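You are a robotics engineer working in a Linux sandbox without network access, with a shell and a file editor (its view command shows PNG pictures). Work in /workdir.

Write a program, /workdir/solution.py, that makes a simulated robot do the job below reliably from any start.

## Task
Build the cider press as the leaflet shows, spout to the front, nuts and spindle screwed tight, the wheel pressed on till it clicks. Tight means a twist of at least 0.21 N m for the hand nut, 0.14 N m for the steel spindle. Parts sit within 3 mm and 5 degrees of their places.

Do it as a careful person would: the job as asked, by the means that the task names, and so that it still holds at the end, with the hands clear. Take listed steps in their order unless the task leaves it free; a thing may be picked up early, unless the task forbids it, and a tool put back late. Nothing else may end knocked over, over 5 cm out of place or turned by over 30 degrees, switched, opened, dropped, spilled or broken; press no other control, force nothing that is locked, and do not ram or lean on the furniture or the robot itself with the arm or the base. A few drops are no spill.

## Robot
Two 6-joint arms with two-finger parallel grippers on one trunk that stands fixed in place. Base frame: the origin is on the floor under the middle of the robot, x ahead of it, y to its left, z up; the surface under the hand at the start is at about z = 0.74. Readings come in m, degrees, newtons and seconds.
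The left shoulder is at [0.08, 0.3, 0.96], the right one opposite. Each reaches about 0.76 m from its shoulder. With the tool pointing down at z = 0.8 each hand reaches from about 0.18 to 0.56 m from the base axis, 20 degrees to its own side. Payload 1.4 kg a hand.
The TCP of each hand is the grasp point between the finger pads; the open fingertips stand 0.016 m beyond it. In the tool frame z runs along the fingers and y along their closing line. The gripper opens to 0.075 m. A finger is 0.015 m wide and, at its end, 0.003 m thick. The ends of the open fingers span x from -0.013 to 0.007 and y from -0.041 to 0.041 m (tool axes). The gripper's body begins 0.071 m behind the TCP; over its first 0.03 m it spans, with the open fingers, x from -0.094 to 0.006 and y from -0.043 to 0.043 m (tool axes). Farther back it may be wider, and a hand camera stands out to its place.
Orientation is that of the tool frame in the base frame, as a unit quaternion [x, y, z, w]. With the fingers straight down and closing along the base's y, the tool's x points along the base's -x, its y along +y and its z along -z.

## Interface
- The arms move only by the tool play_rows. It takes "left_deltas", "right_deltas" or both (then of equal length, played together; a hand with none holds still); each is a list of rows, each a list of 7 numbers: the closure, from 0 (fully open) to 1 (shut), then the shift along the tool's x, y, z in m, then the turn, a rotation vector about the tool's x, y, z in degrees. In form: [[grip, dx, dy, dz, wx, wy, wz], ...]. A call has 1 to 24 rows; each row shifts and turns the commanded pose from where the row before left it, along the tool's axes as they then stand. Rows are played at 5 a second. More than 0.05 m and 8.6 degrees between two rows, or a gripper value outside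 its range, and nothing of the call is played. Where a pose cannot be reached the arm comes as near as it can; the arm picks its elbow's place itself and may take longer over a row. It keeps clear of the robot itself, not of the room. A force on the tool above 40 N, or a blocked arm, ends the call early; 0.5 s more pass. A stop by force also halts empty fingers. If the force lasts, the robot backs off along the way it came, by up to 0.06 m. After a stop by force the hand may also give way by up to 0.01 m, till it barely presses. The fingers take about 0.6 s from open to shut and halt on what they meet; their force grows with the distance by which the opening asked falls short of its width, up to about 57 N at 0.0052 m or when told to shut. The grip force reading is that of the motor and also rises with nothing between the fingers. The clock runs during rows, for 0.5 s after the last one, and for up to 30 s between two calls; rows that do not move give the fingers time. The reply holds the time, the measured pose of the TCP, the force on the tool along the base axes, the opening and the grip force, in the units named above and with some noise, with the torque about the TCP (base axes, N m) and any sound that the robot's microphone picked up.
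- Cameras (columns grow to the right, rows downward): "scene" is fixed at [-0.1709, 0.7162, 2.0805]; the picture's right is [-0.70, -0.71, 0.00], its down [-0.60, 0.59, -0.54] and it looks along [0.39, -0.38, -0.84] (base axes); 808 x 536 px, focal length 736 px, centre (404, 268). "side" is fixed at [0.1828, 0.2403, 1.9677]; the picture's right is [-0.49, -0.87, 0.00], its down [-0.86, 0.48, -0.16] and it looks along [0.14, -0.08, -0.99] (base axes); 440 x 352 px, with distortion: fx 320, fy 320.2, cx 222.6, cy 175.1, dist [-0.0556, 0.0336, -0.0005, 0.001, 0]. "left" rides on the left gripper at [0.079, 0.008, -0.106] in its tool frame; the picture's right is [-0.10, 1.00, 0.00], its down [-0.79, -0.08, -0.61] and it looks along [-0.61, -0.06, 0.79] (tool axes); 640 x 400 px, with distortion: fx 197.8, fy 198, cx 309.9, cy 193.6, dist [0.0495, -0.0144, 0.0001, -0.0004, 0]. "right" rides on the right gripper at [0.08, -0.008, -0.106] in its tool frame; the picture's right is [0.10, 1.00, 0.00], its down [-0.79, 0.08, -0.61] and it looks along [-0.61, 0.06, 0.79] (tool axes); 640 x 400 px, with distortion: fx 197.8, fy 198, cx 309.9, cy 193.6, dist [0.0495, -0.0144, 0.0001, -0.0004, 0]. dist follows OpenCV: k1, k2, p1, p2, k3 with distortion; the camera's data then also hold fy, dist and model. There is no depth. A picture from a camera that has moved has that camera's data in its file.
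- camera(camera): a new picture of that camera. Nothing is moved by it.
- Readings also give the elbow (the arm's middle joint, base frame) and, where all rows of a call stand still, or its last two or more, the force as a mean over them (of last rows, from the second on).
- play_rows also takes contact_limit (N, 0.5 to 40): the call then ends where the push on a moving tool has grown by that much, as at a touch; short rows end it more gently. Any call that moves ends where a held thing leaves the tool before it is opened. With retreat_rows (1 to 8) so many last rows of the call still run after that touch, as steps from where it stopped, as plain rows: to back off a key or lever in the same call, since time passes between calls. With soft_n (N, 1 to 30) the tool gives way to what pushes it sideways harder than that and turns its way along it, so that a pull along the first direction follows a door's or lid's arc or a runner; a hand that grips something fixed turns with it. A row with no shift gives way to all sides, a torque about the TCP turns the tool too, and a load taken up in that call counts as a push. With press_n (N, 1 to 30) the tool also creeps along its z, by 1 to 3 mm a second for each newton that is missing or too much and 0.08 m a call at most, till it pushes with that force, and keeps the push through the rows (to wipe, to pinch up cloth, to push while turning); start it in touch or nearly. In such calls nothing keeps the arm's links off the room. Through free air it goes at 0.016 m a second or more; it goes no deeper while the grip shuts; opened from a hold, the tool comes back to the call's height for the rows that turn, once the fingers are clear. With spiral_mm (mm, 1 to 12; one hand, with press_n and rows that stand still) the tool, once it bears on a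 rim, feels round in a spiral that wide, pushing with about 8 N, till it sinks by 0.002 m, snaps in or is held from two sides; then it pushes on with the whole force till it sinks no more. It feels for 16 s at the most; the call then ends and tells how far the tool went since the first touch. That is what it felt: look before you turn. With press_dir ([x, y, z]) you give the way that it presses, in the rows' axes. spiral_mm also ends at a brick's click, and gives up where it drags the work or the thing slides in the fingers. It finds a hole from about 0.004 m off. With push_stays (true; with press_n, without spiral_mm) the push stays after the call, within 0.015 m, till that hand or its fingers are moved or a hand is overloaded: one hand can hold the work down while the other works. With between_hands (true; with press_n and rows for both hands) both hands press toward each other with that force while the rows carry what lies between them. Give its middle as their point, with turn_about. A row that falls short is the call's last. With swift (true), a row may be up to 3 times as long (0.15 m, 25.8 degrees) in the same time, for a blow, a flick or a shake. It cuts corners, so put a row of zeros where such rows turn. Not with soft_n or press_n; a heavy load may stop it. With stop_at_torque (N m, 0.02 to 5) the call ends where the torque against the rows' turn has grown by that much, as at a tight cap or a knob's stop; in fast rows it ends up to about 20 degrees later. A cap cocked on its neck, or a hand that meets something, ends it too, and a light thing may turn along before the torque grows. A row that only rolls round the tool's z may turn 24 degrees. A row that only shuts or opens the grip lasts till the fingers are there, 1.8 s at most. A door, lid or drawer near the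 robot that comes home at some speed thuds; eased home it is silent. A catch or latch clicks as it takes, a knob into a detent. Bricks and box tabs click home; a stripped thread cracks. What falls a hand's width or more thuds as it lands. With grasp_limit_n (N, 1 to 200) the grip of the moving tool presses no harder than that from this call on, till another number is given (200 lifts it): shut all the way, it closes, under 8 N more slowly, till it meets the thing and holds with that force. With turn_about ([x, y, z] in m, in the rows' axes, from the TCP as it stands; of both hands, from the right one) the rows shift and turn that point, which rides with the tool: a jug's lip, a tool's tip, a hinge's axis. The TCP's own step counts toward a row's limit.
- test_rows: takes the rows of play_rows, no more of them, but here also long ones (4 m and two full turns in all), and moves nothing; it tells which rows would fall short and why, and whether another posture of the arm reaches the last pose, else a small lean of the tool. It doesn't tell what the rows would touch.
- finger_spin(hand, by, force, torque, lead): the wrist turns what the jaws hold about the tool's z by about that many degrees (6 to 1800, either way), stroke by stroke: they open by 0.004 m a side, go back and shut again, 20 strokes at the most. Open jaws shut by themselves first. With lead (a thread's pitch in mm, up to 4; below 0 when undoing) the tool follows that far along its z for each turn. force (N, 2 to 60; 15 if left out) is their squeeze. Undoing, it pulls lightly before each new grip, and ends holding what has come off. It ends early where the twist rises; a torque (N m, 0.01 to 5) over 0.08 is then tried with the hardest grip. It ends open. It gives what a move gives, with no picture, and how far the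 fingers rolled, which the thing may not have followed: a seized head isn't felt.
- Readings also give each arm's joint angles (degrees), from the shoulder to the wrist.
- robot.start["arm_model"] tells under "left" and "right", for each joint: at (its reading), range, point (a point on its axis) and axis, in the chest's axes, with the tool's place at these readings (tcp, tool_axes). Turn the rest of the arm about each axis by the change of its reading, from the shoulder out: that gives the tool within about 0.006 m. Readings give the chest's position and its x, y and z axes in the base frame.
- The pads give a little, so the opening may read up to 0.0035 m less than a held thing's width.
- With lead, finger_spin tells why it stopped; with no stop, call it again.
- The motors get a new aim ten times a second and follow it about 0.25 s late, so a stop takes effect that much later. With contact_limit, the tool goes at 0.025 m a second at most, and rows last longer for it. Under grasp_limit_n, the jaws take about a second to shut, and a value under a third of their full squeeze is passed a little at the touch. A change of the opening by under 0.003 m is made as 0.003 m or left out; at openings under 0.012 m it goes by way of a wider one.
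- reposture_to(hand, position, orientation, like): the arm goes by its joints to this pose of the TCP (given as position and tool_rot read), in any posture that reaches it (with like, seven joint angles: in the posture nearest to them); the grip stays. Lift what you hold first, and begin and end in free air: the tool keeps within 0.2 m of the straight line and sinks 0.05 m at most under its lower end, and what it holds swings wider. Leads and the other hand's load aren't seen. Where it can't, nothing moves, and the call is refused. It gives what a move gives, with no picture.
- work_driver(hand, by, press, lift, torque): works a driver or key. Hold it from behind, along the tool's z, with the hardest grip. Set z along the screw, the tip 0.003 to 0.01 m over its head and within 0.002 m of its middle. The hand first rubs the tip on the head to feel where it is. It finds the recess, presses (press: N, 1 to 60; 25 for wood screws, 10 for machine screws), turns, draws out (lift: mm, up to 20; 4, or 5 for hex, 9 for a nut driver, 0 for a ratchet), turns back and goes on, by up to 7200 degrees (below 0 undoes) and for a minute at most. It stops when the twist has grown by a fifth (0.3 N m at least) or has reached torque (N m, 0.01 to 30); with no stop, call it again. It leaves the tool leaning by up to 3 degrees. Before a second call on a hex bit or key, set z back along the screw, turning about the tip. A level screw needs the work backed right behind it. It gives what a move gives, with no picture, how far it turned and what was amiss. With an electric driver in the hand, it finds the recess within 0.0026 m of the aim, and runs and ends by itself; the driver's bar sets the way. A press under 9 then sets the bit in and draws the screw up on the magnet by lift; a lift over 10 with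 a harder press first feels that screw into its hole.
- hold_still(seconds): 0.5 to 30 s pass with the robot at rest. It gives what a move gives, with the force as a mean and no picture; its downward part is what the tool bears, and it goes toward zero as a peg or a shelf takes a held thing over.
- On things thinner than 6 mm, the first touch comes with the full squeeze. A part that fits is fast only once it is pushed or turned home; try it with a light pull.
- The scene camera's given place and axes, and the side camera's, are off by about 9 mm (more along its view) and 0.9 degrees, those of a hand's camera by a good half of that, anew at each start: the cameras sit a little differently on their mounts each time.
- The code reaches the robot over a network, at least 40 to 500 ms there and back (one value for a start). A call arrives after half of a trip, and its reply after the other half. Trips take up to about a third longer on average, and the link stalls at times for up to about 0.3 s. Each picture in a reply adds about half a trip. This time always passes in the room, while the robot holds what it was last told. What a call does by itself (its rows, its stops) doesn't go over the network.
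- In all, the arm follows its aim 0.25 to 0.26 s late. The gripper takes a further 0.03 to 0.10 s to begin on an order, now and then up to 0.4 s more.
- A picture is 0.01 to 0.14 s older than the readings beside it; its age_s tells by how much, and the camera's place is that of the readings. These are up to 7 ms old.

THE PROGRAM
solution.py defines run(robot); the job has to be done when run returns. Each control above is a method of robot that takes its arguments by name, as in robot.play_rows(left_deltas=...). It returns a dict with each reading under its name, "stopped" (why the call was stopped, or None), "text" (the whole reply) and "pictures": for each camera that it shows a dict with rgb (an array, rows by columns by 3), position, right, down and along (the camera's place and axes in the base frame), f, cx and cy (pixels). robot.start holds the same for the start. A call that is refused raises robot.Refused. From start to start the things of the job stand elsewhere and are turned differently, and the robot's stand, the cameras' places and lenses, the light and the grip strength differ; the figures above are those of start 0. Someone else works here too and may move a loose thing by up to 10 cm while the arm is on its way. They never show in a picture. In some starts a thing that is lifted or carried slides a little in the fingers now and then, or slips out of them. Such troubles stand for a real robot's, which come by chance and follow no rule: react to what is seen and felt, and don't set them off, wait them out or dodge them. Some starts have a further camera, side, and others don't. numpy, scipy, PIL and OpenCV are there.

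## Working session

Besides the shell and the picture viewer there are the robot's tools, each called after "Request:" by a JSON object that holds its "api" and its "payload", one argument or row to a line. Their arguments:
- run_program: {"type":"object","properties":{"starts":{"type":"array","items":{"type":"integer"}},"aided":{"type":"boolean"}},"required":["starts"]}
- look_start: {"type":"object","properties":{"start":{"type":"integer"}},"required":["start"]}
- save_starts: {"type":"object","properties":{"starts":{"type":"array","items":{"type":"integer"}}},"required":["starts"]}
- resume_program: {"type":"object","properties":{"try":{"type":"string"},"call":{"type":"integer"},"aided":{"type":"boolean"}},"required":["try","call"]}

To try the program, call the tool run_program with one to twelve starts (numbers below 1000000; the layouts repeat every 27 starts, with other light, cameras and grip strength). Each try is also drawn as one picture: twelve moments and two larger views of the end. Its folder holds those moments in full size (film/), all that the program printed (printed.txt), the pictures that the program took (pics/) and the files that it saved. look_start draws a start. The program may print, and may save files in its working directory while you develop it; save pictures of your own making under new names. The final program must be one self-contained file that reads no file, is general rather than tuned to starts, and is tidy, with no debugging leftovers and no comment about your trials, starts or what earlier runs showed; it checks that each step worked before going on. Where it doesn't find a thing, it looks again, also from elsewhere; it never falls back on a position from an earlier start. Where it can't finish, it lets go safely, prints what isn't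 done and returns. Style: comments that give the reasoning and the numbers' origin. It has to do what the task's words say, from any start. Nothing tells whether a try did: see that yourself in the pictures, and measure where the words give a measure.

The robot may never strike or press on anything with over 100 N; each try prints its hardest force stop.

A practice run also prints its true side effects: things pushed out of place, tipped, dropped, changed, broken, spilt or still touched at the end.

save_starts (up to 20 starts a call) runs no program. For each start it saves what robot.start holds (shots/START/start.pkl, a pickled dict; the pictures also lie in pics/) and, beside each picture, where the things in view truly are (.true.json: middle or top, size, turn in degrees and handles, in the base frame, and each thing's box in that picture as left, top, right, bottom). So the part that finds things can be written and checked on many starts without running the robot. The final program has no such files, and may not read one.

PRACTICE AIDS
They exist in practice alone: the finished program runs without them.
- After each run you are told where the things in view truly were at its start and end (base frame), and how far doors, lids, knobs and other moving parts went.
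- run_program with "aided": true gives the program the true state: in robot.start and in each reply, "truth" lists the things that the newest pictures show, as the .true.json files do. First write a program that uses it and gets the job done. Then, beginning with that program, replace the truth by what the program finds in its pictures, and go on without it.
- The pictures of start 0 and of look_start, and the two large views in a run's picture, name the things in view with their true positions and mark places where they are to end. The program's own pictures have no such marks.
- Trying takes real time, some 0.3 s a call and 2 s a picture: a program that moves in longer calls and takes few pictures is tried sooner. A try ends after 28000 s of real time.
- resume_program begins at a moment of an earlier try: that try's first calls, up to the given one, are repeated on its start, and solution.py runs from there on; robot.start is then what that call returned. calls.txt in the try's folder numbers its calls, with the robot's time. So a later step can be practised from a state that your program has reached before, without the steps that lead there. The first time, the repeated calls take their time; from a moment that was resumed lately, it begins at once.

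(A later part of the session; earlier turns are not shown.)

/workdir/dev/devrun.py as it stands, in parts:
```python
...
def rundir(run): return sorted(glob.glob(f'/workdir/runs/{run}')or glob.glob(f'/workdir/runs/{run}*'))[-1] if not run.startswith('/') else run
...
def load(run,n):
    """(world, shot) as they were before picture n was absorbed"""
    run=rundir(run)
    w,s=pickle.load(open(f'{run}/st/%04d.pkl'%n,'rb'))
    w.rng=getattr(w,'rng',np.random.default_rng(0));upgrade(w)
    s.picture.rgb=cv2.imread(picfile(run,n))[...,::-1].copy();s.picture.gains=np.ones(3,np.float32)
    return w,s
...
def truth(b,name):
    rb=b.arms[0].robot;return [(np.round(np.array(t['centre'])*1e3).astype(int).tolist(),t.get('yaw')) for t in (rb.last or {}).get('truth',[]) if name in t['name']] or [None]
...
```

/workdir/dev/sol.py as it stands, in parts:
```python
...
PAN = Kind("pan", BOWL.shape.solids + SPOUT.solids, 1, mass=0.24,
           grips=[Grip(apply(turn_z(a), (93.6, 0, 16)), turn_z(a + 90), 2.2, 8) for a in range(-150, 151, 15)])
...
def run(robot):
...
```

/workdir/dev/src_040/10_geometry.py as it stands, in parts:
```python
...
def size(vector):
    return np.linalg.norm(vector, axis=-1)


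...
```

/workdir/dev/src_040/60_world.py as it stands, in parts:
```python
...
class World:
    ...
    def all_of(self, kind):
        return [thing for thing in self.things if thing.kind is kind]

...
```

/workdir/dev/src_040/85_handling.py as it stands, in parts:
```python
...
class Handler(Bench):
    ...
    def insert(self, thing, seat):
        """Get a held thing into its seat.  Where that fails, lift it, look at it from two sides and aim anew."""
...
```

```bash
cd /workdir; cp -r dev/src dev/src_040
for s in 195 204; do echo "=== $s"; grep -v "^  #" runs/040_start$s/log.txt | awk '/SKIP/{exit}{print}' | cut -c1-170 | head -150; done
```

```text
=== 195
    rack of staves 0.88 70  F [0.1 0.3 0.4] w75.1   
    beam 0.95 70  F [0.1 0.3 0.4] w75.1   
    hoop 0.97 70  F [0.1 0.3 0.4] w75.1   
    ring 0.93 70  F [0.1 0.3 0.4] w75.1   
    ram 0.94 70  F [0.1 0.3 0.4] w75.1   
    wheel 0.95 70  F [0.1 0.3 0.4] w75.1   
    cup 0.89 70  F [0.1 0.3 0.4] w75.1   
    nut 0.84 70  F [0.1 0.3 0.4] w75.1   
    nut 0.85 70  F [0.1 0.3 0.4] w75.1   
    pan 0.86 70  F [0.1 0.3 0.4] w75.1   
    spindle 0.82 70  F [0.1 0.3 0.4] w75.1   
survey base[590  99] rack[ 413 -198] beam[421  88] hoop[ 758 -159] ring[684 383] ram[ 593 -346] wheel[645 621] cup[ 456 -386] nut[409 561] nut[387 267] pan[485 421] spind
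== snap survey call 70 t 105.5
-- fit 0 pan call 70 t 105.5
    direct pan 0.7 70  F [0.1 0.3 0.4] w75.1   
    take pan left grip 20 tilt 24 at [0.48 0.42 0.75] ([490, 422, 752], -180.0)
While fitting the pan: the pan is not where it was.
== snap t0075 call 75 t 145.0
    find pan 0.79 [0.52 0.5  0.75] tilt 0 True 95  F [-0.4 -1.1 -0.2] w75.1 m75/182  
-- fit 0 pan call 95 t 185.7
    direct pan inf 95  F [-0.4 -1.1 -0.2] w75.1   
    by_stopover 3.9 95  F [-0.4 -1.1 -0.2] w75.1   
    take pan left grip 9 tilt 15 at [0.52 0.5  0.75] ([511, 506, 752], 180.0)
    direct pan 0.7 119  F [ 1.8  0.3 -0.3] w17.8   
    take pan left grip 18 tilt 36 at [0.49 0.39 0.75] ([485, 378, 752], -103.0)
    hover 140 [2.3 0.0 20.5 | -0.4 -0.3 0.2] F [ 0.   0.1 -2.9] w1.6 m71/310  
    down 141 [0.7 0.3 15.8 | -0.2 0.1 0.1] F [ 0.  -0.2 -2. ] w1.6 m71/310  
    down 142 [-1.0 -0.1 8.6 | -0.1 0.2 -0.2] F [ 0.   0.1 -3.6] w1.6 m71/310  
    look 143 [-1.1 -0.4 8.4 | -0.0 0.2 -0.2] F [ 0.   0.1 -3.6] w1.6 m68/307  
    down 144 [2.0 0.2 6.4 | -0.1 -0.3 0.3] F [ 0.7  0.8 -0.9] w1.4 m68/307  
    look 145 [1.9 -0.7 7.6 | -0.3 -0.7 0.3] F [ 0.7  0.8 -0.9] w1.4 m66/309  
    look 149 [-0.8 -2.8 5.2 | -1.6 0.2 0.3] F [-0.5 -0.2 -1.8] w1.4 m61/304  
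    look 152 [0.1 -3.4 6.2 | -1.2 0.2 -0.2] F [-1.4  0.5 -1.4] w1.4 m64/312  
    look 155 [0.4 -3.6 6.4 | -1.2 0.2 -0.2] F [-1.7 -0.2 -1.2] w1.4 m69/306  
    look 158 [0.5 -3.7 6.5 | -1.3 0.1 -0.2] F [-0.8  1.1 -1.4] w1.4 m68/309  
    look 161 [0.6 -4.0 6.5 | -1.1 0.0 -0.2] F [-0.3 -0.4 -1.7] w1.4 m66/311  
    look 164 [0.8 -3.8 6.7 | -1.2 -0.0 -0.2] F [ 0.2  0.7 -1. ] w1.4 m70/311  
    left 167 [-0.6 -3.1 4.0 | -1.9 1.7 -2.6] F [ 0.2 -0.4  1.7] w18.5 m71/312  
    left 170 [-0.5 -3.4 3.8 | -2.1 1.8 -2.8] F [-1.5  0.6 -1.5] w75.1 m73/252  
    left 174 [-0.0 -3.3 4.0 | -1.7 1.6 -2.2] F [-0.2 -0.1 -0.3] w75.1 m82/240  
    left 177 [-0.4 -3.1 4.1 | -1.7 1.7 -2.4] F [-0.2  0.3 -0.1] w75.1 m75/181  
While fitting the pan: the pan sits askew.
== snap t0177 call 177 t 324.4
-- fit 0 pan call 182 t 334.1
    direct pan 0.6 182  F [ 0.4  0.3 -0.9] w75.1   
    take pan left grip 0 tilt 34 at [0.57 0.1  0.78] ([583, 86, 779], -50.0)
    look 196 [1.4 -4.2 6.6 | -0.9 -0.3 -0.5] F [-2.   0.3 -1.7] w2.3 m58/336  
    look 199 [1.5 -4.0 6.6 | -0.9 -0.2 -0.4] F [ 0.3  0.3 -0.9] w2.3 m59/333  
    look 202 [1.6 -4.3 6.3 | -1.1 -0.1 -0.4] F [-1.1  1.3 -1.9] w2.3 m60/330  
    look 205 [1.7 -4.0 6.2 | -1.1 -0.1 -0.4] F [ 0.   1.4 -0.1] w2.3 m64/332  
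    look 208 [1.9 -4.3 6.4 | -1.1 -0.1 -0.6] F [-0.6  0.  -0.7] w2.3 m60/339  
    left 211 [-0.4 -3.5 4.2 | -1.7 1.6 -1.3] F [-0.1 -0.2 -0.1] w18.4 m69/321  
    left 214 [0.3 -4.5 3.0 | -2.1 1.8 -1.9] F [-0.6  0.2 -0.5] w75.1 m63/240  
    left 218 [-0.3 -4.1 3.8 | -2.1 1.7 -1.7] F [ 1.   0.4 -0.2] w75.1 m64/242  
    left 222 [-0.0 -4.0 3.6 | -2.0 1.4 -1.5] F [ 0.6 -0.5  0.5] w75.1 m75/184  
While fitting the pan: the pan sits askew.
== snap t0222 call 222 t 392.7
-- fit 0 pan call 227 t 402.6
    direct pan 0.8 227  F [ 0.3  0.6 -1. ] w75.1   
    take pan left grip 20 tilt 13 at [0.57 0.1  0.78] ([583, 86, 779], -48.0)
    hover 252 [2.2 -0.5 20.3 | 0.0 -0.4 -0.2] F [ 1.6 -0.3 -3.3] w3.4 m71/233  
    down 253 [0.5 1.6 15.1 | 0.4 0.3 -0.0] F [-0.3  0.1 -2.5] w3.4 m71/233  
    down 254 [-0.7 0.7 6.0 | -0.0 0.5 0.2] F [ 1.4  0.5 -2.1] w3.4 m71/233  
    look 255 [-1.0 0.4 7.1 | -0.0 1.0 0.1] F [ 1.4  0.5 -2.1] w3.4 m87/227  
    down 256 [0.6 0.3 5.5 | -0.3 0.2 0.3] F [ 1.3 -1.   1. ] w3.4 m87/227  
    look 257 [0.2 -0.1 6.8 | -0.7 0.3 0.2] F [ 1.3 -1.   1. ] w3.4 m77/233  
    look 262 [2.5 -2.3 6.6 | -1.4 -0.3 0.2] F [-1.1 -0.2 -1.9] w3.4 m73/232  
    cross 269 [0.6 0.5 19.7 | -0.4 0.1 0.1] F [-0.9 -1.3  0.2] w75.1 m70/147  
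    hover 279 [0.1 -1.0 19.1 | -0.7 0.1 0.1] F [ 0.1 -0.3 -2.6] w3.4 m79/222  
    down 280 [-2.0 -0.8 15.9 | -0.3 0.6 -0.0] F [-0.1  0.4 -2.3] w3.4 m79/222  
    down 281 [-2.0 -1.4 8.1 | -0.2 0.2 -0.1] F [-0.8  0.  -2.1] w3.4 m79/222  
    look 282 [-1.0 1.0 8.1 | -0.3 0.2 0.1] F [-0.8  0.  -2.1] w3.4 m76/226  
    down 283 [1.8 -1.7 7.4 | -0.3 -0.5 0.0] F [-1.4  1.1 -1.4] w3.4 m76/226  
    look 284 [2.0 -1.7 8.1 | -0.5 -0.5 -0.0] F [-1.4  1.1 -1.4] w3.4 m81/223  
    look 289 [1.2 -1.8 7.7 | -0.7 -0.3 0.1] F [-0.3  0.8 -3.1] w3.4 m75/221  
    cross 296 [-0.3 -1.1 21.2 | 0.0 0.1 -0.9] F [-1.6  0.3 -0.9] w75.1 m63/171  
    hover 311 [1.3 -1.4 20.1 | -0.4 -0.2 -0.2] F [ 0.   0.1 -2.5] w3.4 m82/223  
    down 312 [-1.2 1.2 11.5 | 0.1 0.7 -0.1] F [-1.7  0.5 -2.8] w3.4 m82/223  
    down 313 [-1.4 -0.7 7.5 | 0.1 0.3 -0.1] F [-1.   0.8 -3.1] w3.4 m82/223  
    look 314 [-1.0 0.1 7.8 | -0.1 0.3 0.0] F [-1.   0.8 -3.1] w3.4 m74/221  
    down 315 [0.3 0.0 6.8 | -0.2 -0.0 0.1] F [-0.7  0.5 -1.6] w3.4 m74/221  
    look 316 [0.1 -0.5 7.6 | -0.4 -0.1 0.0] F [-0.7  0.5 -1.6] w3.4 m76/222  
    look 321 [1.6 -2.1 7.5 | -0.8 -0.2 0.1] F [-0.9  0.6 -2.3] w3.4 m78/222  
    cross 328 [-0.7 -0.7 19.3 | 0.0 0.1 0.2] F [-0.2  0.1 -0.2] w75.1 m69/184  
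    hover 339 [0.5 -0.9 19.9 | -0.4 -0.2 0.2] F [-0.3 -0.5 -2.9] w3.4 m89/220  
    down 340 [-1.1 1.8 13.1 | -0.1 0.5 0.3] F [ 0.5 -0.2 -3.7] w3.4 m89/220  
    down 341 [-2.3 0.4 6.7 | 0.0 0.6 0.0] F [-1.4  0.5 -2.6] w3.4 m89/220  
    look 342 [-1.9 0.7 6.9 | -0.2 0.6 0.1] F [-1.4  0.5 -2.6] w3.4 m80/226  
    down 343 [-0.7 0.6 6.1 | -0.2 0.2 0.2] F [-0.2 -1.2 -0.5] w3.4 m80/226  
    look 344 [-1.1 0.2 7.0 | -0.5 0.2 0.0] F [-0.2 -1.2 -0.5] w3.4 m73/226  
    look 349 [1.8 -2.0 7.1 | -1.1 -0.2 0.2] F [-1.3  0.1 -2.2] w3.4 m78/221  
    cross 356 [-0.1 -0.6 19.5 | -0.3 0.6 0.8] F [ 1.   0.  -0.2] w75.1 m73/169  
    hover 366 [1.8 -0.1 21.6 | -0.4 -0.3 0.0] F [ 0.   0.5 -3.3] w3.4 m72/221  
    down 367 [0.3 1.0 16.0 | -0.1 0.1 0.1] F [ 0.6  0.8 -2.3] w3.4 m72/221  
    down 368 [-0.3 -0.3 9.5 | -0.3 -0.1 -0.1] F [-1.6  1.1 -2.9] w3.4 m72/221  
    look 369 [-0.2 0.2 9.8 | -0.4 -0.0 -0.1] F [-1.6  1.1 -2.9] w3.4 m83/221  
    down 370 [1.2 -0.0 7.7 | -0.5 -0.3 0.2] F [-0.4  0.9 -1.2] w3.4 m83/221  
    look 371 [0.9 -0.5 7.6 | -0.7 -0.3 0.2] F [-0.4  0.9 -1.2] w3.4 m73/226  
    look 376 [1.4 -2.2 7.7 | -1.0 -0.5 0.2] F [ 1.6 -0.7 -1.9] w3.4 m82/221  
While fitting the pan: the pan did not go into its seat.
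== snap t0378 call 378 t 657.4
-- fit 0 pan call 382 t 663.9
    direct pan inf 382  F [ 0.2 -0.5 -2.4] w3.4   
    by_stopover 4.8 382  F [ 0.2 -0.5 -2.4] w3.4   
    take pan left grip 20 tilt 17 at [0.57 0.1  0.82] ([584, 86, 781], -46.0)
    direct pan 1.3 391  F [ 0.2  0.  -0.8] w17.8   
    take pan left grip 20 tilt 30 at [0.49 0.43 0.75] ([478, 426, 752], -155.0)
    hover 420 [1.7 -1.4 22.3 | -0.5 -0.4 -0.3] F [ 0.5  0.1 -1.9] w2.7 m60/304  
    down 421 [-3.0 -1.2 11.1 | 0.1 0.8 -0.5] F [-1.7  0.9 -2.7] w2.7 m60/304  
    down 422 [0.4 0.2 7.7 | -0.2 0.3 0.0] F [ 0.4 -0.5 -2.8] w2.7 m60/304  
    look 423 [0.2 -0.3 7.4 | -0.1 0.3 -0.1] F [ 0.4 -0.5 -2.8] w2.7 m58/300  
    down 424 [0.4 -1.5 4.7 | -0.2 0.0 -0.2] F [-0.9  0.1 -0.1] w2.7 m58/300  
    look 425 [1.0 -0.9 5.5 | -0.9 0.1 0.0] F [-0.9  0.1 -0.1] w2.7 m59/303  
    look 429 [1.4 -2.6 6.3 | -1.6 0.0 0.2] F [-1.   1.  -2.2] w2.7 m57/306  
    cross 436 [0.1 -2.1 21.7 | -0.8 0.3 0.1] F [1.1 0.1 0. ] w75.1 m75/157  
    hover 448 [1.4 -0.9 20.0 | -0.4 -0.1 -0.0] F [-1.1 -0.7 -2.2] w2.7 m60/307  
    down 449 [-2.3 -1.3 13.0 | -0.0 0.7 -0.2] F [-0.7  0.4 -3.4] w2.7 m60/307  
    down 450 [0.4 -0.1 9.2 | 0.1 -0.1 0.0] F [-0.1 -0.2 -3.3] w2.7 m60/307  
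    look 451 [0.6 0.9 9.0 | 0.0 0.0 0.2] F [-0.1 -0.2 -3.3] w2.7 m62/307  
    down 452 [1.9 0.3 6.7 | -0.4 -0.2 0.0] F [-0.1 -0.7 -0.8] w2.7 m62/307  
    look 453 [1.5 -0.2 7.3 | -0.6 -0.2 -0.1] F [-0.1 -0.7 -0.8] w2.7 m62/299  
    look 457 [1.1 -0.1 7.0 | -1.0 0.1 0.2] F [ 0.7 -0.3 -2.1] w2.7 m60/305  
    cross 464 [0.3 0.7 21.8 | -0.1 0.1 0.5] F [ 0.7  0.7 -0.9] w75.1 m77/152  
    hover 474 [1.9 -0.2 20.8 | -0.7 -0.3 0.2] F [ 0.8 -0.5 -2.1] w2.7 m61/312  
    down 475 [-1.0 0.4 15.4 | -0.4 0.4 0.1] F [-0.4 -0.6 -1.5] w2.7 m61/312  
    down 476 [-0.9 0.0 8.1 | -0.1 0.2 0.2] F [ 0.5 -0.6 -2.1] w2.7 m61/312  
    look 477 [-0.9 0.0 7.5 | -0.2 0.3 0.3] F [ 0.5 -0.6 -2.1] w2.7 m62/307  
    down 478 [1.6 -2.2 7.0 | -0.2 -0.3 -0.4] F [-0.2  0.7 -0.4] w2.7 m62/307  
    look 479 [1.5 -2.4 7.8 | -0.3 -0.5 -0.5] F [-0.2  0.7 -0.4] w2.7 m62/302  
    look 483 [1.2 -1.8 6.6 | -1.2 -0.1 0.0] F [ 0.7 -1.4 -2.1] w2.7 m60/307  
    cross 490 [-0.2 -1.7 20.6 | -0.8 0.2 -0.3] F [-0.4  0.1  1. ] w75.1 m73/138  
    hover 497 [1.3 -0.3 21.3 | -0.2 -0.3 0.1] F [-0.2  0.4 -2.8] w2.7 m61/309  
    down 498 [-0.4 0.5 15.4 | 0.1 0.3 0.3] F [-0.5  0.5 -3.2] w2.7 m61/309  
    down 499 [-1.2 -0.8 7.6 | 0.2 0.4 -0.3] F [ 0.  1. -3.] w2.7 m61/309  
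    look 500 [-1.3 -0.2 7.3 | 0.2 0.5 -0.5] F [ 0.  1. -3.] w2.7 m59/308  
    down 501 [0.9 0.7 6.9 | -0.1 -0.1 0.1] F [-0.7  0.4 -0.3] w2.7 m59/308  
    look 502 [0.7 0.3 7.5 | -0.4 -0.1 0.0] F [-0.7  0.4 -0.3] w2.7 m63/305  
    look 506 [0.9 -2.7 6.5 | -1.3 -0.0 -0.0] F [-0.4  0.5 -1.8] w2.7 m59/306  
    cross 513 [-0.9 -1.7 22.6 | -0.8 0.1 -0.1] F [-0.3  0.  -0.1] w75.1 m76/164  
    hover 520 [1.3 -1.0 20.8 | -0.6 -0.4 0.1] F [ 0.9  0.2 -2.5] w2.7 m62/304  
    down 521 [-0.6 0.5 14.3 | -0.4 0.2 0.2] F [ 0.7 -0.6 -3.2] w2.7 m62/304  
    down 522 [-0.9 0.4 7.9 | 0.0 0.3 -0.1] F [-0.7  0.5 -2.8] w2.7 m62/304  
    look 523 [-0.6 1.0 7.9 | 0.1 0.4 -0.1] F [-0.7  0.5 -2.8] w2.7 m62/302  
    down 524 [1.6 -0.5 7.6 | -0.2 -0.2 -0.1] F [ 0.3 -0.4 -1.5] w2.7 m62/302  
    look 525 [1.7 -0.0 7.7 | -0.1 -0.2 -0.1] F [ 0.3 -0.4 -1.5] w2.7 m64/310  
    look 529 [1.3 -0.6 6.9 | -1.0 -0.1 0.1] F [-0.2  0.  -2.2] w2.7 m61/306  
While fitting the pan: the pan did not go into its seat.
== snap t0531 call 531 t 941.8
-- fit 0 pan call 535 t 948.3
    direct pan inf 535  F [ 0.2 -1.  -2. ] w2.7   
=== 204
    rack of staves 0.87 71  F [-0.1  0.2 -0.3] w75.0   
    beam 0.84 71  F [-0.1  0.2 -0.3] w75.0   
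    hoop 0.97 71  F [-0.1  0.2 -0.3] w75.0   
    ring 0.93 71  F [-0.1  0.2 -0.3] w75.0   
    ram 0.93 71  F [-0.1  0.2 -0.3] w75.0   
    wheel 0.92 71  F [-0.1  0.2 -0.3] w75.0   
    cup 0.85 71  F [-0.1  0.2 -0.3] w75.0   
    nut 0.92 71  F [-0.1  0.2 -0.3] w75.0   
    nut 0.90 71  F [-0.1  0.2 -0.3] w75.0   
    pan 0.76 71  F [-0.1  0.2 -0.3] w75.0   
    spindle 0.58 71  F [-0.1  0.2 -0.3] w75.0   
survey base[495  55] rack[ 367 -274] beam[336  26] hoop[ 667 -187] ring[577 381] ram[ 607 -377] wheel[406 558] cup[ 368 -433] nut[336 209] nut[313 484] pan[386 375] spind
== snap survey call 71 t 140.1
-- fit 0 pan call 75 t 178.3
    direct pan 0.3 75  F [-0.2  0.3  0. ] w75.0   
    take pan left grip 20 tilt 9 at [0.39 0.38 0.75] ([390, 372, 752], -180.0)
    hover 99 [2.3 -1.9 20.7 | -0.3 -0.5 0.1] F [-0.2  0.1 -2.9] w2.2 m65/319  
    down 100 [1.7 0.5 16.3 | -0.2 -0.1 0.3] F [ 1.6  0.  -2.6] w2.2 m65/319  
    down 101 [-2.6 -1.4 8.1 | 0.0 0.1 -0.4] F [ 0.6  0.1 -2.9] w2.2 m65/319  
    look 102 [-1.9 -0.5 8.4 | 0.1 0.0 -0.3] F [ 0.6  0.1 -2.9] w2.2 m62/321  
    down 103 [-0.8 0.7 2.6 | -0.0 0.2 0.0] F [ 0.4  0.5 -3.6] w2.2 m62/321  
    look 104 [-2.1 -0.7 2.4 | -0.0 0.3 -0.1] F [ 0.4  0.5 -3.6] w2.2 m73/321  
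    look 107 [0.5 -1.4 3.1 | -0.0 0.2 -0.1] F [-0.3  0.4 -3.6] w2.2 m72/316  
    look 109 [-0.3 -0.8 2.4 | -0.1 0.4 -0.1] F [ 1.2  0.2 -2.4] w2.2 m71/314  
    left 112 [-0.6 -0.9 -0.1 | -0.0 0.1 -0.1] F [0.8 0.  0. ] w18.3 m73/327  
++ done 0 pan fails 0 at [-0.6 -0.8 21.9 | -0.0 0.1 -0.1] truth ([478, 49, 774], -90.0)
== snap s00 call 112 t 250.1
-- fit 1 ring call 112 t 250.1
    direct ring 0.5 112  F [0.8 0.  0. ] w18.3   
    take ring left grip 0 tilt 6 at [0.58 0.38 0.75] ([581, 374, 750], 8.0)
While fitting the ring: the ring is not where it was.
== snap t0116 call 116 t 263.5
    find ring 0.87 [0.59 0.46 0.75] tilt 0 True 135  F [-0.6 -0.6 -0.4] w74.4 m99/122  
    find ring 0.72 [0.59 0.46 0.75] tilt 180 True 135  F [-0.6 -0.6 -0.4] w74.4 m99/122  
-- fit 1 ring call 135 t 304.5
    direct ring 0.6 135  F [-0.6 -0.6 -0.4] w74.4   
    take ring left grip 0 tilt 36 at [0.59 0.46 0.75] ([591, 447, 750], 9.0)
    hover 169 [1.6 -0.8 12.7 | -0.6 -0.3 0.4] F [-0.3 -0.9 -2.2] w19.2 m79/228  
    down 170 [0.0 0.8 7.0 | -0.2 0.3 0.4] F [ 0.3  0.7 -1.5] w19.2 m79/228  
    down 171 [-1.3 -0.4 1.2 | 0.1 0.0 -0.2] F [ 0.2 -0.1 -1.8] w19.2 m79/228  
    look 172 [-0.8 0.7 1.1 | 0.2 0.0 0.1] F [ 0.2 -0.1 -1.8] w19.2 m56/175  
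    look 175 [-0.9 0.2 1.1 | 0.2 -0.1 0.3] F [ 0.6 -0.9 -0.2] w19.2 m57/170  
    look 178 [-0.9 0.4 1.2 | 0.2 -0.1 0.4] F [-0.1 -0.4 -0.8] w19.2 m56/171  
    look 181 [-0.4 1.4 1.0 | 0.0 0.1 0.5] F [-0.3 -0.3 -2.1] w19.2 m55/171  
    left 184 [1.4 1.4 -0.5 | 0.2 -0.2 0.7] F [ 0.5 -1.  -0.2] w30.4 m63/155  
    direct ring inf 184  F [ 0.5 -1.  -0.2] w30.4   
While fitting the ring: the ring is out of reach.
== snap t0184 call 184 t 391.9
-- fit 1 ring call 189 t 404.4
    direct ring inf 189  F [ 0.3 -0.9 -0.5] w30.4   
While fitting the ring: the ring is out of reach.
Traceback (most recent call last):
  File "/workdir/dev/full.py", line 38, in go_on
    try: b.build();print('BUILT')
         ~~~~~~~^^
  File "/workdir/dev/sol.py", line 2616, in build
    self.fit(seat := self.next_seat())
    ~~~~~~~~^^^^^^^^^^^^^^^^^^^^^^^^^^
  File "/workdir/dev/full.py", line 11, in fit
    _fit(b,seat)
    ~~~~^^^^^^^^
  File "/workdir/dev/sol.py", line 2583, in fit
    self.true_up(seat.thing)
    ~~~~~~~~~~~~^^^^^^^^^^^^
  File "/workdir/dev/sol.py", line 2560, in true_up
    self.fetch([thing], seat)
    ~~~~~~~~~~^^^^^^^^^^^^^^^
  File "/workdir/dev/sol.py", line 2423, in fetch
    do()
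    ~~^^
  File "/workdir/dev/sol.py", line 2332, in draw_near
    raise NoWay(f"the {thing.kind.name} is out of reach")
sol.NoWay: the ring is out of reach
```

View /workdir/runs/040_start197/film.png

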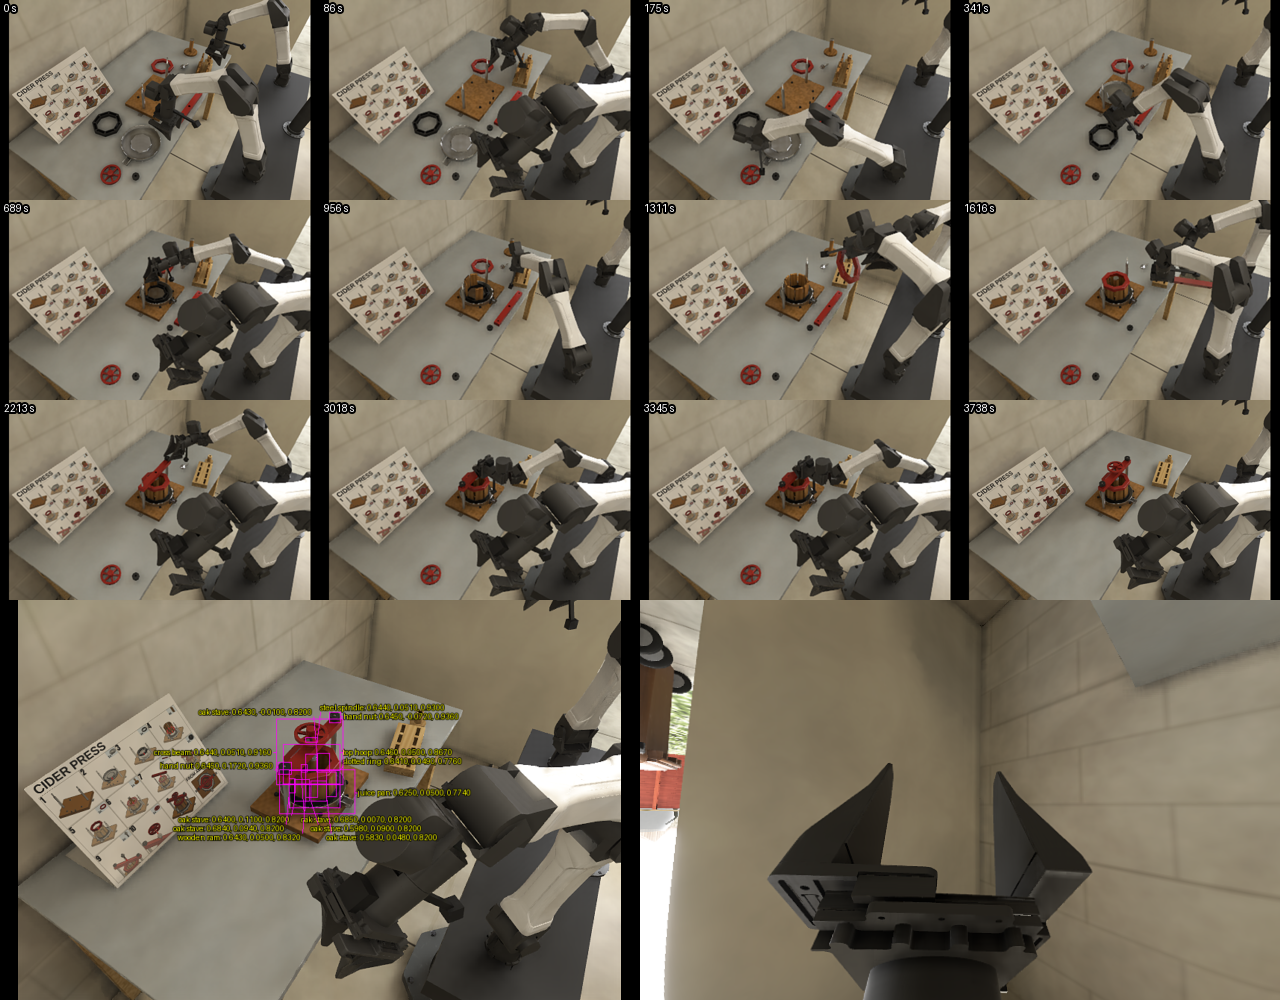

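```bash
cd /workdir/dev; cat > t42.py <<'E'
"""true offsets of pan/ring/hoop/ram from the base axis over a run, beside the estimates"""
from devrun import *
import re
def trace(run,verbose=False):
    d=rundir(run);fs=sorted(glob.glob(d+'/st/*.pkl'));log=open(d+'/log.txt').read()
    done={int(m[2]):int(m[1]) for m in re.finditer(r'== snap s(\d+) call (\d+)',log)}
    base=None;last={};out=[];prev=None
    for f in fs:
        w,s=pickle.load(open(f,'rb'));T={t['name']:t for t in s.truth or []}
        if base is None and 'juice pan' in T: base=np.round((np.array(T['juice pan']['centre'][:2])+[.105,-.322])/.005)*5;base=np.array([495+50*round((base[0]-495)/50),50*round(base[1]/50)])
        last.update(T)
        if base is None or 'juice pan' not in last: continue
        p=last['juice pan'];a=np.radians(p['yaw']+90);pan=np.array(p['centre'][:2])*1e3+16.45*np.array([np.cos(a),np.sin(a)])-base
        if size(pan)>8 or p['centre'][2]>.7765: continue
        if verbose and (prev is None or size(pan-prev)>.9): print('   call',s.n,'pan',pan.round(1));prev=pan
        if s.n in done and done[s.n] in (0,1,3,5,7,9,10,11,12,16):
            b=pickle.load(open(d+'/snap/s%02d.pkl'%done[s.n],'rb'));e=(b.world.all_of(PAN)[0].pose-b.base.pose)[:2,3]*1e3
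            out.append('%d:(%.1f %.1f|%.1f %.1f)'%(done[s.n],*pan,*e))
    print(run[-3:],base,' '.join(out))
    print('      end',' '.join('%s%s'%(k[-5:],(np.array(last[k]['centre'][:2])*1e3-base).round(1)) for k in ('slotted ring','top hoop','wooden ram') if k in last))
if __name__=='__main__':
    v='-v' in sys.argv
    for r in sys.argv[1:]:
        if r!='-v':
            for d in sorted(glob.glob('/workdir/runs/%s*'%r)): trace(d,v)
E
python t42.py 040; python - <<'E'
import pickle,sys
sys.path.insert(0,'/workdir/dev')
from devrun import *
w,s=pickle.load(open(sorted(glob.glob('/workdir/runs/040_start197/st/*.pkl'))[-1],'rb'));print(s.truth[:2])
E
```

```text
189 [495 100] 0:(-1.6 1.0|-1.1 1.2) 1:(-0.6 1.0|-0.9 1.2) 3:(-0.6 1.0|-1.1 0.9) 5:(-0.6 1.0|-1.0 0.9) 7:(-0.6 1.0|-1.0 0.8) 9:(-0.6 1.0|-0.6 0.9) 10:(-0.6 1.0|-0.5 0.9) 11:(-0.6 1.0|-0.7 0.7) 12:(-0.6 1.0|-0.7 0.7) 16:(-0.6 1.0|-0.6 0.7)
      end  ring[-1.  0.]  hoop[-1.  1.] n ram[0. 0.]
191 [595 100] 0:(-1.5 1.0|-1.6 0.5) 1:(-1.5 1.0|-1.1 0.5) 3:(-1.5 1.0|-1.4 1.3) 5:(-2.5 1.0|-3.1 1.4) 7:(-1.5 1.0|-2.5 1.0) 9:(-3.6 0.3|-3.7 0.1) 10:(-3.6 0.3|-3.7 0.0) 11:(-2.6 0.3|-3.6 -0.0) 12:(-2.6 0.3|-3.5 -0.0) 16:(-2.6 0.3|-3.5 0.0)
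      end  ring[-3.  0.]  hoop[-3.  0.] n ram[-2.  0.]
192 [495  50] 0:(0.4 1.0|0.1 1.2) 1:(0.4 1.0|0.1 1.0) 3:(0.4 1.0|0.3 1.6) 5:(0.4 1.0|0.6 0.7) 7:(0.4 1.0|0.3 0.9) 9:(0.4 1.0|0.4 1.2) 10:(0.4 1.0|0.3 1.3) 11:(0.4 1.0|0.4 1.2) 12:(0.4 1.0|0.5 1.3) 16:(0.4 1.0|0.4 1.3)
      end  ring[1. 1.]  hoop[0. 1.] n ram[1. 2.]
194 [595   0] 0:(-0.6 0.3|-0.9 0.8) 1:(-0.6 0.3|-1.3 0.5) 3:(-0.6 0.3|-0.9 1.2) 5:(-1.6 0.3|-1.2 0.6) 7:(-1.6 0.3|-1.5 0.6) 9:(-1.6 0.3|-1.5 1.1) 10:(-1.6 0.3|-1.3 1.1) 11:(-1.6 0.3|-1.3 1.1) 12:(-1.6 0.3|-1.5 1.0) 16:(-1.6 0.3|-1.5 0.9)
      end  ring[-2.  1.]  hoop[-1.  0.] n ram[0. 0.]
195 [595 100] 
      end  ring[ 94. 283.]  hoop[ 168. -258.] n ram[   2. -445.]
197 [645  50] 0:(-1.6 1.6|-1.7 1.5) 1:(0.4 0.3|-0.2 1.2) 3:(-2.6 1.3|-0.4 1.2) 5:(-3.6 0.3|-3.8 -0.6) 7:(-3.6 0.3|-2.5 -0.1) 9:(-3.6 0.3|-3.5 0.1) 10:(-3.6 0.3|-3.4 -0.3) 11:(-3.6 0.3|-3.1 -0.3) 12:(-3.6 0.3|-3.2 -0.2) 16:(-3.6 0.3|-3.3 -0.1)
      end  ring[-4. -1.]  hoop[1. 0.] n ram[-2.  0.]
198 [545 100] 0:(-1.5 0.0|-1.3 0.8) 1:(-1.5 0.0|-1.1 0.5) 3:(-1.5 1.0|-1.3 0.6) 5:(-1.5 1.0|-1.5 0.5) 7:(-2.5 1.0|-2.9 1.1) 9:(-2.5 1.0|-3.1 0.9) 10:(-2.5 1.0|-3.4 0.1) 11:(-2.5 1.0|-3.2 0.1) 12:(-2.5 1.0|-3.0 0.6) 16:(-2.5 1.0|-2.9 0.7)
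      end  ring[-3.  1.]  hoop[-1.  0.] n ram[-2.  1.]
200 [545   0] 0:(-0.5 0.0|-0.5 0.3) 1:(-0.5 0.0|-0.6 0.2) 3:(-0.5 0.0|-1.0 0.2) 5:(-0.5 0.0|-0.5 0.3) 7:(-0.5 0.0|-0.6 0.7) 9:(-0.5 0.0|-0.6 0.7) 10:(-0.5 0.0|-0.6 0.8) 11:(-0.5 0.0|-0.5 0.7) 12:(-0.5 0.0|-0.3 0.7) 16:(-0.5 0.0|-0.4 0.6)
      end  ring[0. 1.]  hoop[0. 1.] n ram[0. 2.]
202 [595 200] 0:(-0.6 0.3|-0.9 -0.2) 1:(-0.5 0.0|-0.2 -0.5) 3:(-0.6 0.3|-0.3 0.4) 5:(-0.6 0.3|-0.9 0.3) 7:(-0.6 0.3|-0.7 0.0) 9:(-0.6 0.3|-0.3 -0.5) 10:(-0.6 0.3|-0.3 -0.4) 11:(-0.6 0.3|-0.3 -0.4) 12:(-0.6 0.3|-0.2 0.2) 16:(-0.6 0.3|-0.2 0.1)
      end  ring[0. 0.]  hoop[-1.  0.] n ram[-1.  0.]
204 [495  50] 0:(-0.6 -1.0|-0.6 -0.9) 1:(2.4 1.0|1.6 0.8) 3:(2.4 1.0|1.9 1.0) 5:(2.4 1.0|2.0 1.2)
      end  ring[2. 2.]  hoop[ 167. -245.] n ram[ 105. -433.]
209 [545  50] 0:(-0.5 -1.0|-0.8 -0.7) 1:(-0.5 -1.0|-0.9 -0.5) 3:(-0.5 -1.0|-1.2 -0.4) 5:(-1.5 -1.0|-2.1 -1.5) 7:(-1.5 -1.0|-1.7 -1.5) 9:(-1.5 -1.0|-1.8 -1.3) 10:(-1.5 -1.0|-1.6 -1.3) 11:(-1.5 -1.0|-1.5 -1.2) 12:(-1.5 -1.0|-1.6 -1.1) 16:(-1.5 -1.0|-1.6 -1.2)
      end  ring[-1. -1.]  hoop[0. 0.] n ram[ 0. -1.]
214 [595 200] 0:(0.5 -1.0|-0.2 -0.5) 1:(-0.5 -1.0|-0.6 -0.3) 3:(-0.5 -1.0|0.1 -0.0) 5:(-0.5 -1.0|0.0 0.1) 7:(-0.5 -1.0|0.1 -0.3) 9:(-0.5 -1.0|0.1 -0.4) 10:(-0.5 -1.0|-0.2 -0.1) 11:(-0.5 -1.0|-0.1 -0.2) 12:(-0.5 -1.0|-0.0 -0.3) 16:(-0.5 -1.0|0.1 -0.5)
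      end  ring[1. 0.]  hoop[0. 0.] n ram[1. 0.]
[{'name': 'juice pan', 'centre': [0.625, 0.05, 0.774], 'size': [0.19, 0.223, 0.024], 'yaw': -89.0, 'tilt': 0, 'foot_top_z': [0.762, 0.786]}, {'name': 'slotted ring', 'centre': [0.641, 0.049, 0.776], 'size': [0.141, 0.141, 0.02], 'yaw': 136.0, 'tilt': 0, 'foot_top_z': [0.766, 0.786]}]
```

```bash
cd /workdir/dev; cat src/65_search.py
```

```text
# --------------------------------------------------------------------------------------
# Finding things anywhere on the table, from pictures laid out as if seen from above.
# --------------------------------------------------------------------------------------

CELL = 0.003
# A chart reaches this far beyond where things are sought: half the beam and its surroundings.
RIM = 0.165


def pattern(shape, rest):
    """Points to know a lying shape by: on its upper edges (with their directions), within it, and beside it."""
    corners = apply(rest, shape.corners)
    x, y = np.meshgrid(*(np.arange(corners[:, k].min() - 0.012, corners[:, k].max() + 0.012, 0.0015) for k in (0, 1)),
                       indexing="ij")
    above = shift(z=TABLE_Z + 4)
    rays = unit(np.stack([x, y, np.full(x.shape, -4.0)], -1).reshape(-1, 3))
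    depth = first_hits(above, rays, [(shape, moved(rest, TABLE_Z * UP))])[0]
    height = np.maximum(4 + depth * rays[:, 2], 0).reshape(x.shape).astype(np.float32)
    top = cv2.dilate(height, np.ones((3, 3)))
    slope = [cv2.GaussianBlur(part, (0, 0), 1) for part in np.gradient(height)]
    brink = (top - height > 0.0035) & (np.hypot(*slope) > 0.0005)
    beside = (cv2.dilate(height, np.ones((13, 13))) > 0.002) & (cv2.dilate(height, np.ones((7, 7))) < 0.002)
    rng = np.random.default_rng(0)

    def some(mask, count, *columns):
        return rng.permutation(np.stack([column[mask] for column in columns], 1))[:count]

    within = rng.permutation(apply(rest, shape.cloud))[:20]
    return (some(brink, 130, x, y, top, np.degrees(np.arctan2(slope[1], slope[0]))),
            np.vstack([some(cv2.erode(height, np.ones((3, 3))) > 0.002, 40, x, y, height), within]),
            some(beside, 50, x, y, np.minimum(cv2.dilate(height, np.ones((13, 13))), 0.03) / 2))


def propped(shape, pose, scene):
    """A lying shape that pokes into other things, tipped up about its far end till it rests on them."""
    points = apply(pose, shape.cloud)
    inside = gaps_to(points, scene, 0.001) < -0.001
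    if inside.any():
        end = points[size(points - points[inside].mean(0)).argmax()]
        axis = unit(np.cross(points[inside].mean(0) - end, UP))
        for angle in range(2, 50, 2):
            tipping = shift(*end) @ from_step(np.r_[0, 0, 0, angle * axis]) @ shift(*-end)
            if gaps_to(apply(tipping, points), scene, 0.001).min() > -0.001:
                return tipping @ pose
    return pose


class Chart:
    """A stretch of table as several pictures show it, at any height.  Known things are left blank."""

    def __init__(self, shots, known, middle, half):
        self.x, self.y = (np.arange(middle[k] - half[k] - RIM, middle[k] + half[k] + RIM, CELL) for k in (0, 1))
        self.shots, self.levels = shots, {}
        self.sources = [(shot.picture, shot.picture.uncovered(known + shot.aim())) for shot in shots]

    def level(self, stuff, height):
        """At this height: how much each cell looks like the stuff, and the edges there as a doubled angle."""
        height = round(height / 0.005) * 0.005 if height < 0.035 else round(height / 0.015) * 0.015
        if (stuff, height) not in self.levels:
            sums, total = 0, 0.15
            x, y = np.meshgrid(self.x[::4], self.y[::4], indexing="ij")
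            for picture, uncovered in self.sources:
                seen = apply(inverse(picture.pose), np.stack([x, y, np.full(x.shape, TABLE_Z + height)], -1))
                coarse = np.dstack([picture.pixels(seen), (0.3 / size(seen)) ** 3 * (seen[..., 2] > 0.05)])
                fine = cv2.warpAffine(coarse.astype(np.float32), np.eye(2, 3) * 4, (len(self.y), len(self.x)))
                weight = fine[..., 2] * picture.inside(fine[..., :2]) * picture.sample(fine[..., :2], uncovered)
                look = picture.sample(fine[..., :2], picture.likeness(stuff))
                along_x, along_y = (cv2.Sobel(look, -1, k, 1 - k) / 4 for k in (0, 1))
                square = along_x ** 2 + along_y ** 2
                edges = np.stack([along_x ** 2 - along_y ** 2, 2 * along_x * along_y]) / (square + 0.08)
                sums = sums + weight * np.vstack([[square / (square + 0.15) if stuff == STEEL else look], edges])
                total = total + weight
            self.levels[stuff, height] = sums / total
        return self.levels[stuff, height]

    def scores(self, shape, rest, yaws):
        """For each yaw, how well a shape that lies in this way matches with its origin at each cell."""
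        brink, within, beside = pattern(shape, rest)
        rim = int(RIM / CELL)
        for yaw in yaws:
            score = 0
            for points, share in ((brink, None), (within, 1), (beside, -1)):
                for point, (i, j) in zip(points, np.round(apply(turn_z(yaw), points[:, :3])[:, :2] / CELL).astype(int)):
                    layers = self.level(shape.stuff[0], point[2])[:, rim + i:i - rim, rim + j:j - rim]
                    if share is None:
                        angle = np.radians(2 * (point[3] + yaw))
                        score += layers[1] * float(np.cos(angle) / len(points))
                        score += layers[2] * float(np.sin(angle) / len(points))
                    else:
                        score += layers[0] * (share / len(points))
            yield score

    def ranking(self, kind, rests, known):
        """Poses at which a kind of thing may lie, the best match first, off the places that known things take up."""
        rim = int(RIM / CELL)
        cells = np.stack(np.meshgrid(self.x, self.y, TABLE_Z, indexing="ij"), -1)[:, :, 0]
        props = gaps_to(cells.reshape(-1, 3) + 0.005 * UP, known, 0.01).reshape(cells.shape[:2]) < 0.01
        cells, sought, poses = cells[rim:-rim, rim:-rim], BOWL if kind is PAN else kind, []
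        left, which = -np.inf, 0
        for rest in rests:
            period = 360 / sought.turns if rest[2, 2] > 0.99 else 360
            # From one yaw to the next the thing's far end moves by about three cells.
            count = 1 if period <= 360 / ROUND else int(np.ceil(period * kind.shape.radius / 0.5))
            yaws = np.arange(count) * period / count
            for yaw, score in zip(yaws, self.scores(sought.shape, rest, yaws)):
                poses.append(turn_z(yaw) @ rest)
                if kind is SPINDLE and rest is not kind.rests[0]:
                    # It can lean so steeply only with its collar on something.
                    i, j = np.round(apply(poses[-1], kind.grips[0].pose[:3, 3])[:2] / CELL).astype(int)
                    score = score - ~props[rim + i:i - rim, rim + j:j - rim]
                left, which = np.maximum(left, score), np.where(score > left, len(poses) - 1, which)
        middles = cells + apply(np.array(poses), [kind.shape.middle])[which, 0] * [1, 1, 0]
        for shape, pose in known:
            left -= (np.abs(apply(inverse(pose), middles) - shape.middle) < 0.7 * shape.half)[..., :2].all(-1) \
                * (size(middles - apply(pose, shape.middle)) < shape.radius + 0.03) * (shape is not BASE.shape)
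        while True:
            cell = np.unravel_index(left.argmax(), left.shape)
            pose = poses[which[cell]]
            if kind is PAN:
                # The spout is too small a part of the pan to be matched with the rest.
                yaws = np.arange(0, 360, 3)
                pose = turn_z(yaws[np.argmax([spout[cell] for spout in self.scores(SPOUT, kind.rests[0], yaws)])])
            pose = moved(pose, cells[cell])
            yield propped(kind.shape, pose, known) if kind is SPINDLE else pose
            left = left - (size(middles - middles[cell]) < 0.012 + 0.1 * kind.shape.radius)

    def try_out(self, kind, pose, known, rng):
        """Fit a guess to the edges in the nearest pictures: the share of its outline that they bear out, and the pose."""
        middle = apply(pose, kind.shape.middle)
        carry = carry_step(inverse(pose) @ shift(*middle)) * spread_of(pose)
        cov, error, borne, points = carry @ carry.T, 25 * FIT_ERROR, 0, 20
        shots = [shot for shot in self.shots if shot.picture.inside(shot.picture.pixels(apply(inverse(shot.picture.pose), middle)))]
        shots = sorted(shots, key=lambda shot: size(shot.picture.pose[:3, 3] - middle))[:6]
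        for k, shot in enumerate(2 * shots):
            match = Match(shot.picture, [(kind.shape, pose)] + known + shot.aim(), 0, 1.5 * cov + error, rng)
            if match.share > 0.35:
                gain = match.gain(cov, np.eye(6), error)
                pose, cov = pose @ from_step(gain @ match.pull), cov - gain @ match.firm @ cov
            if k >= len(shots):
                borne, points = borne + match.share * match.points, points + match.points
        sunk = gaps_to(apply(pose, kind.shape.cloud), known, 0.001).min() < -0.005
        return borne / points * (not sunk), pose

    def likely(self, kind, rests, known, rng):
        """Where a kind of thing may lie: pairs of share and pose, the best first.  The chart alone is easily misled."""
        guesses, least = [], 4 if len(rests) > 1 else 1
        for pose in itertools.islice(self.ranking(kind, rests, known), 20 if kind is SPINDLE else 8):
            guesses.append(self.try_out(kind, pose, known, rng))
            if len(guesses) >= least and max(share for share, _ in guesses) > 0.75:
                break
        return sorted(guesses, key=lambda guess: -guess[0])
```

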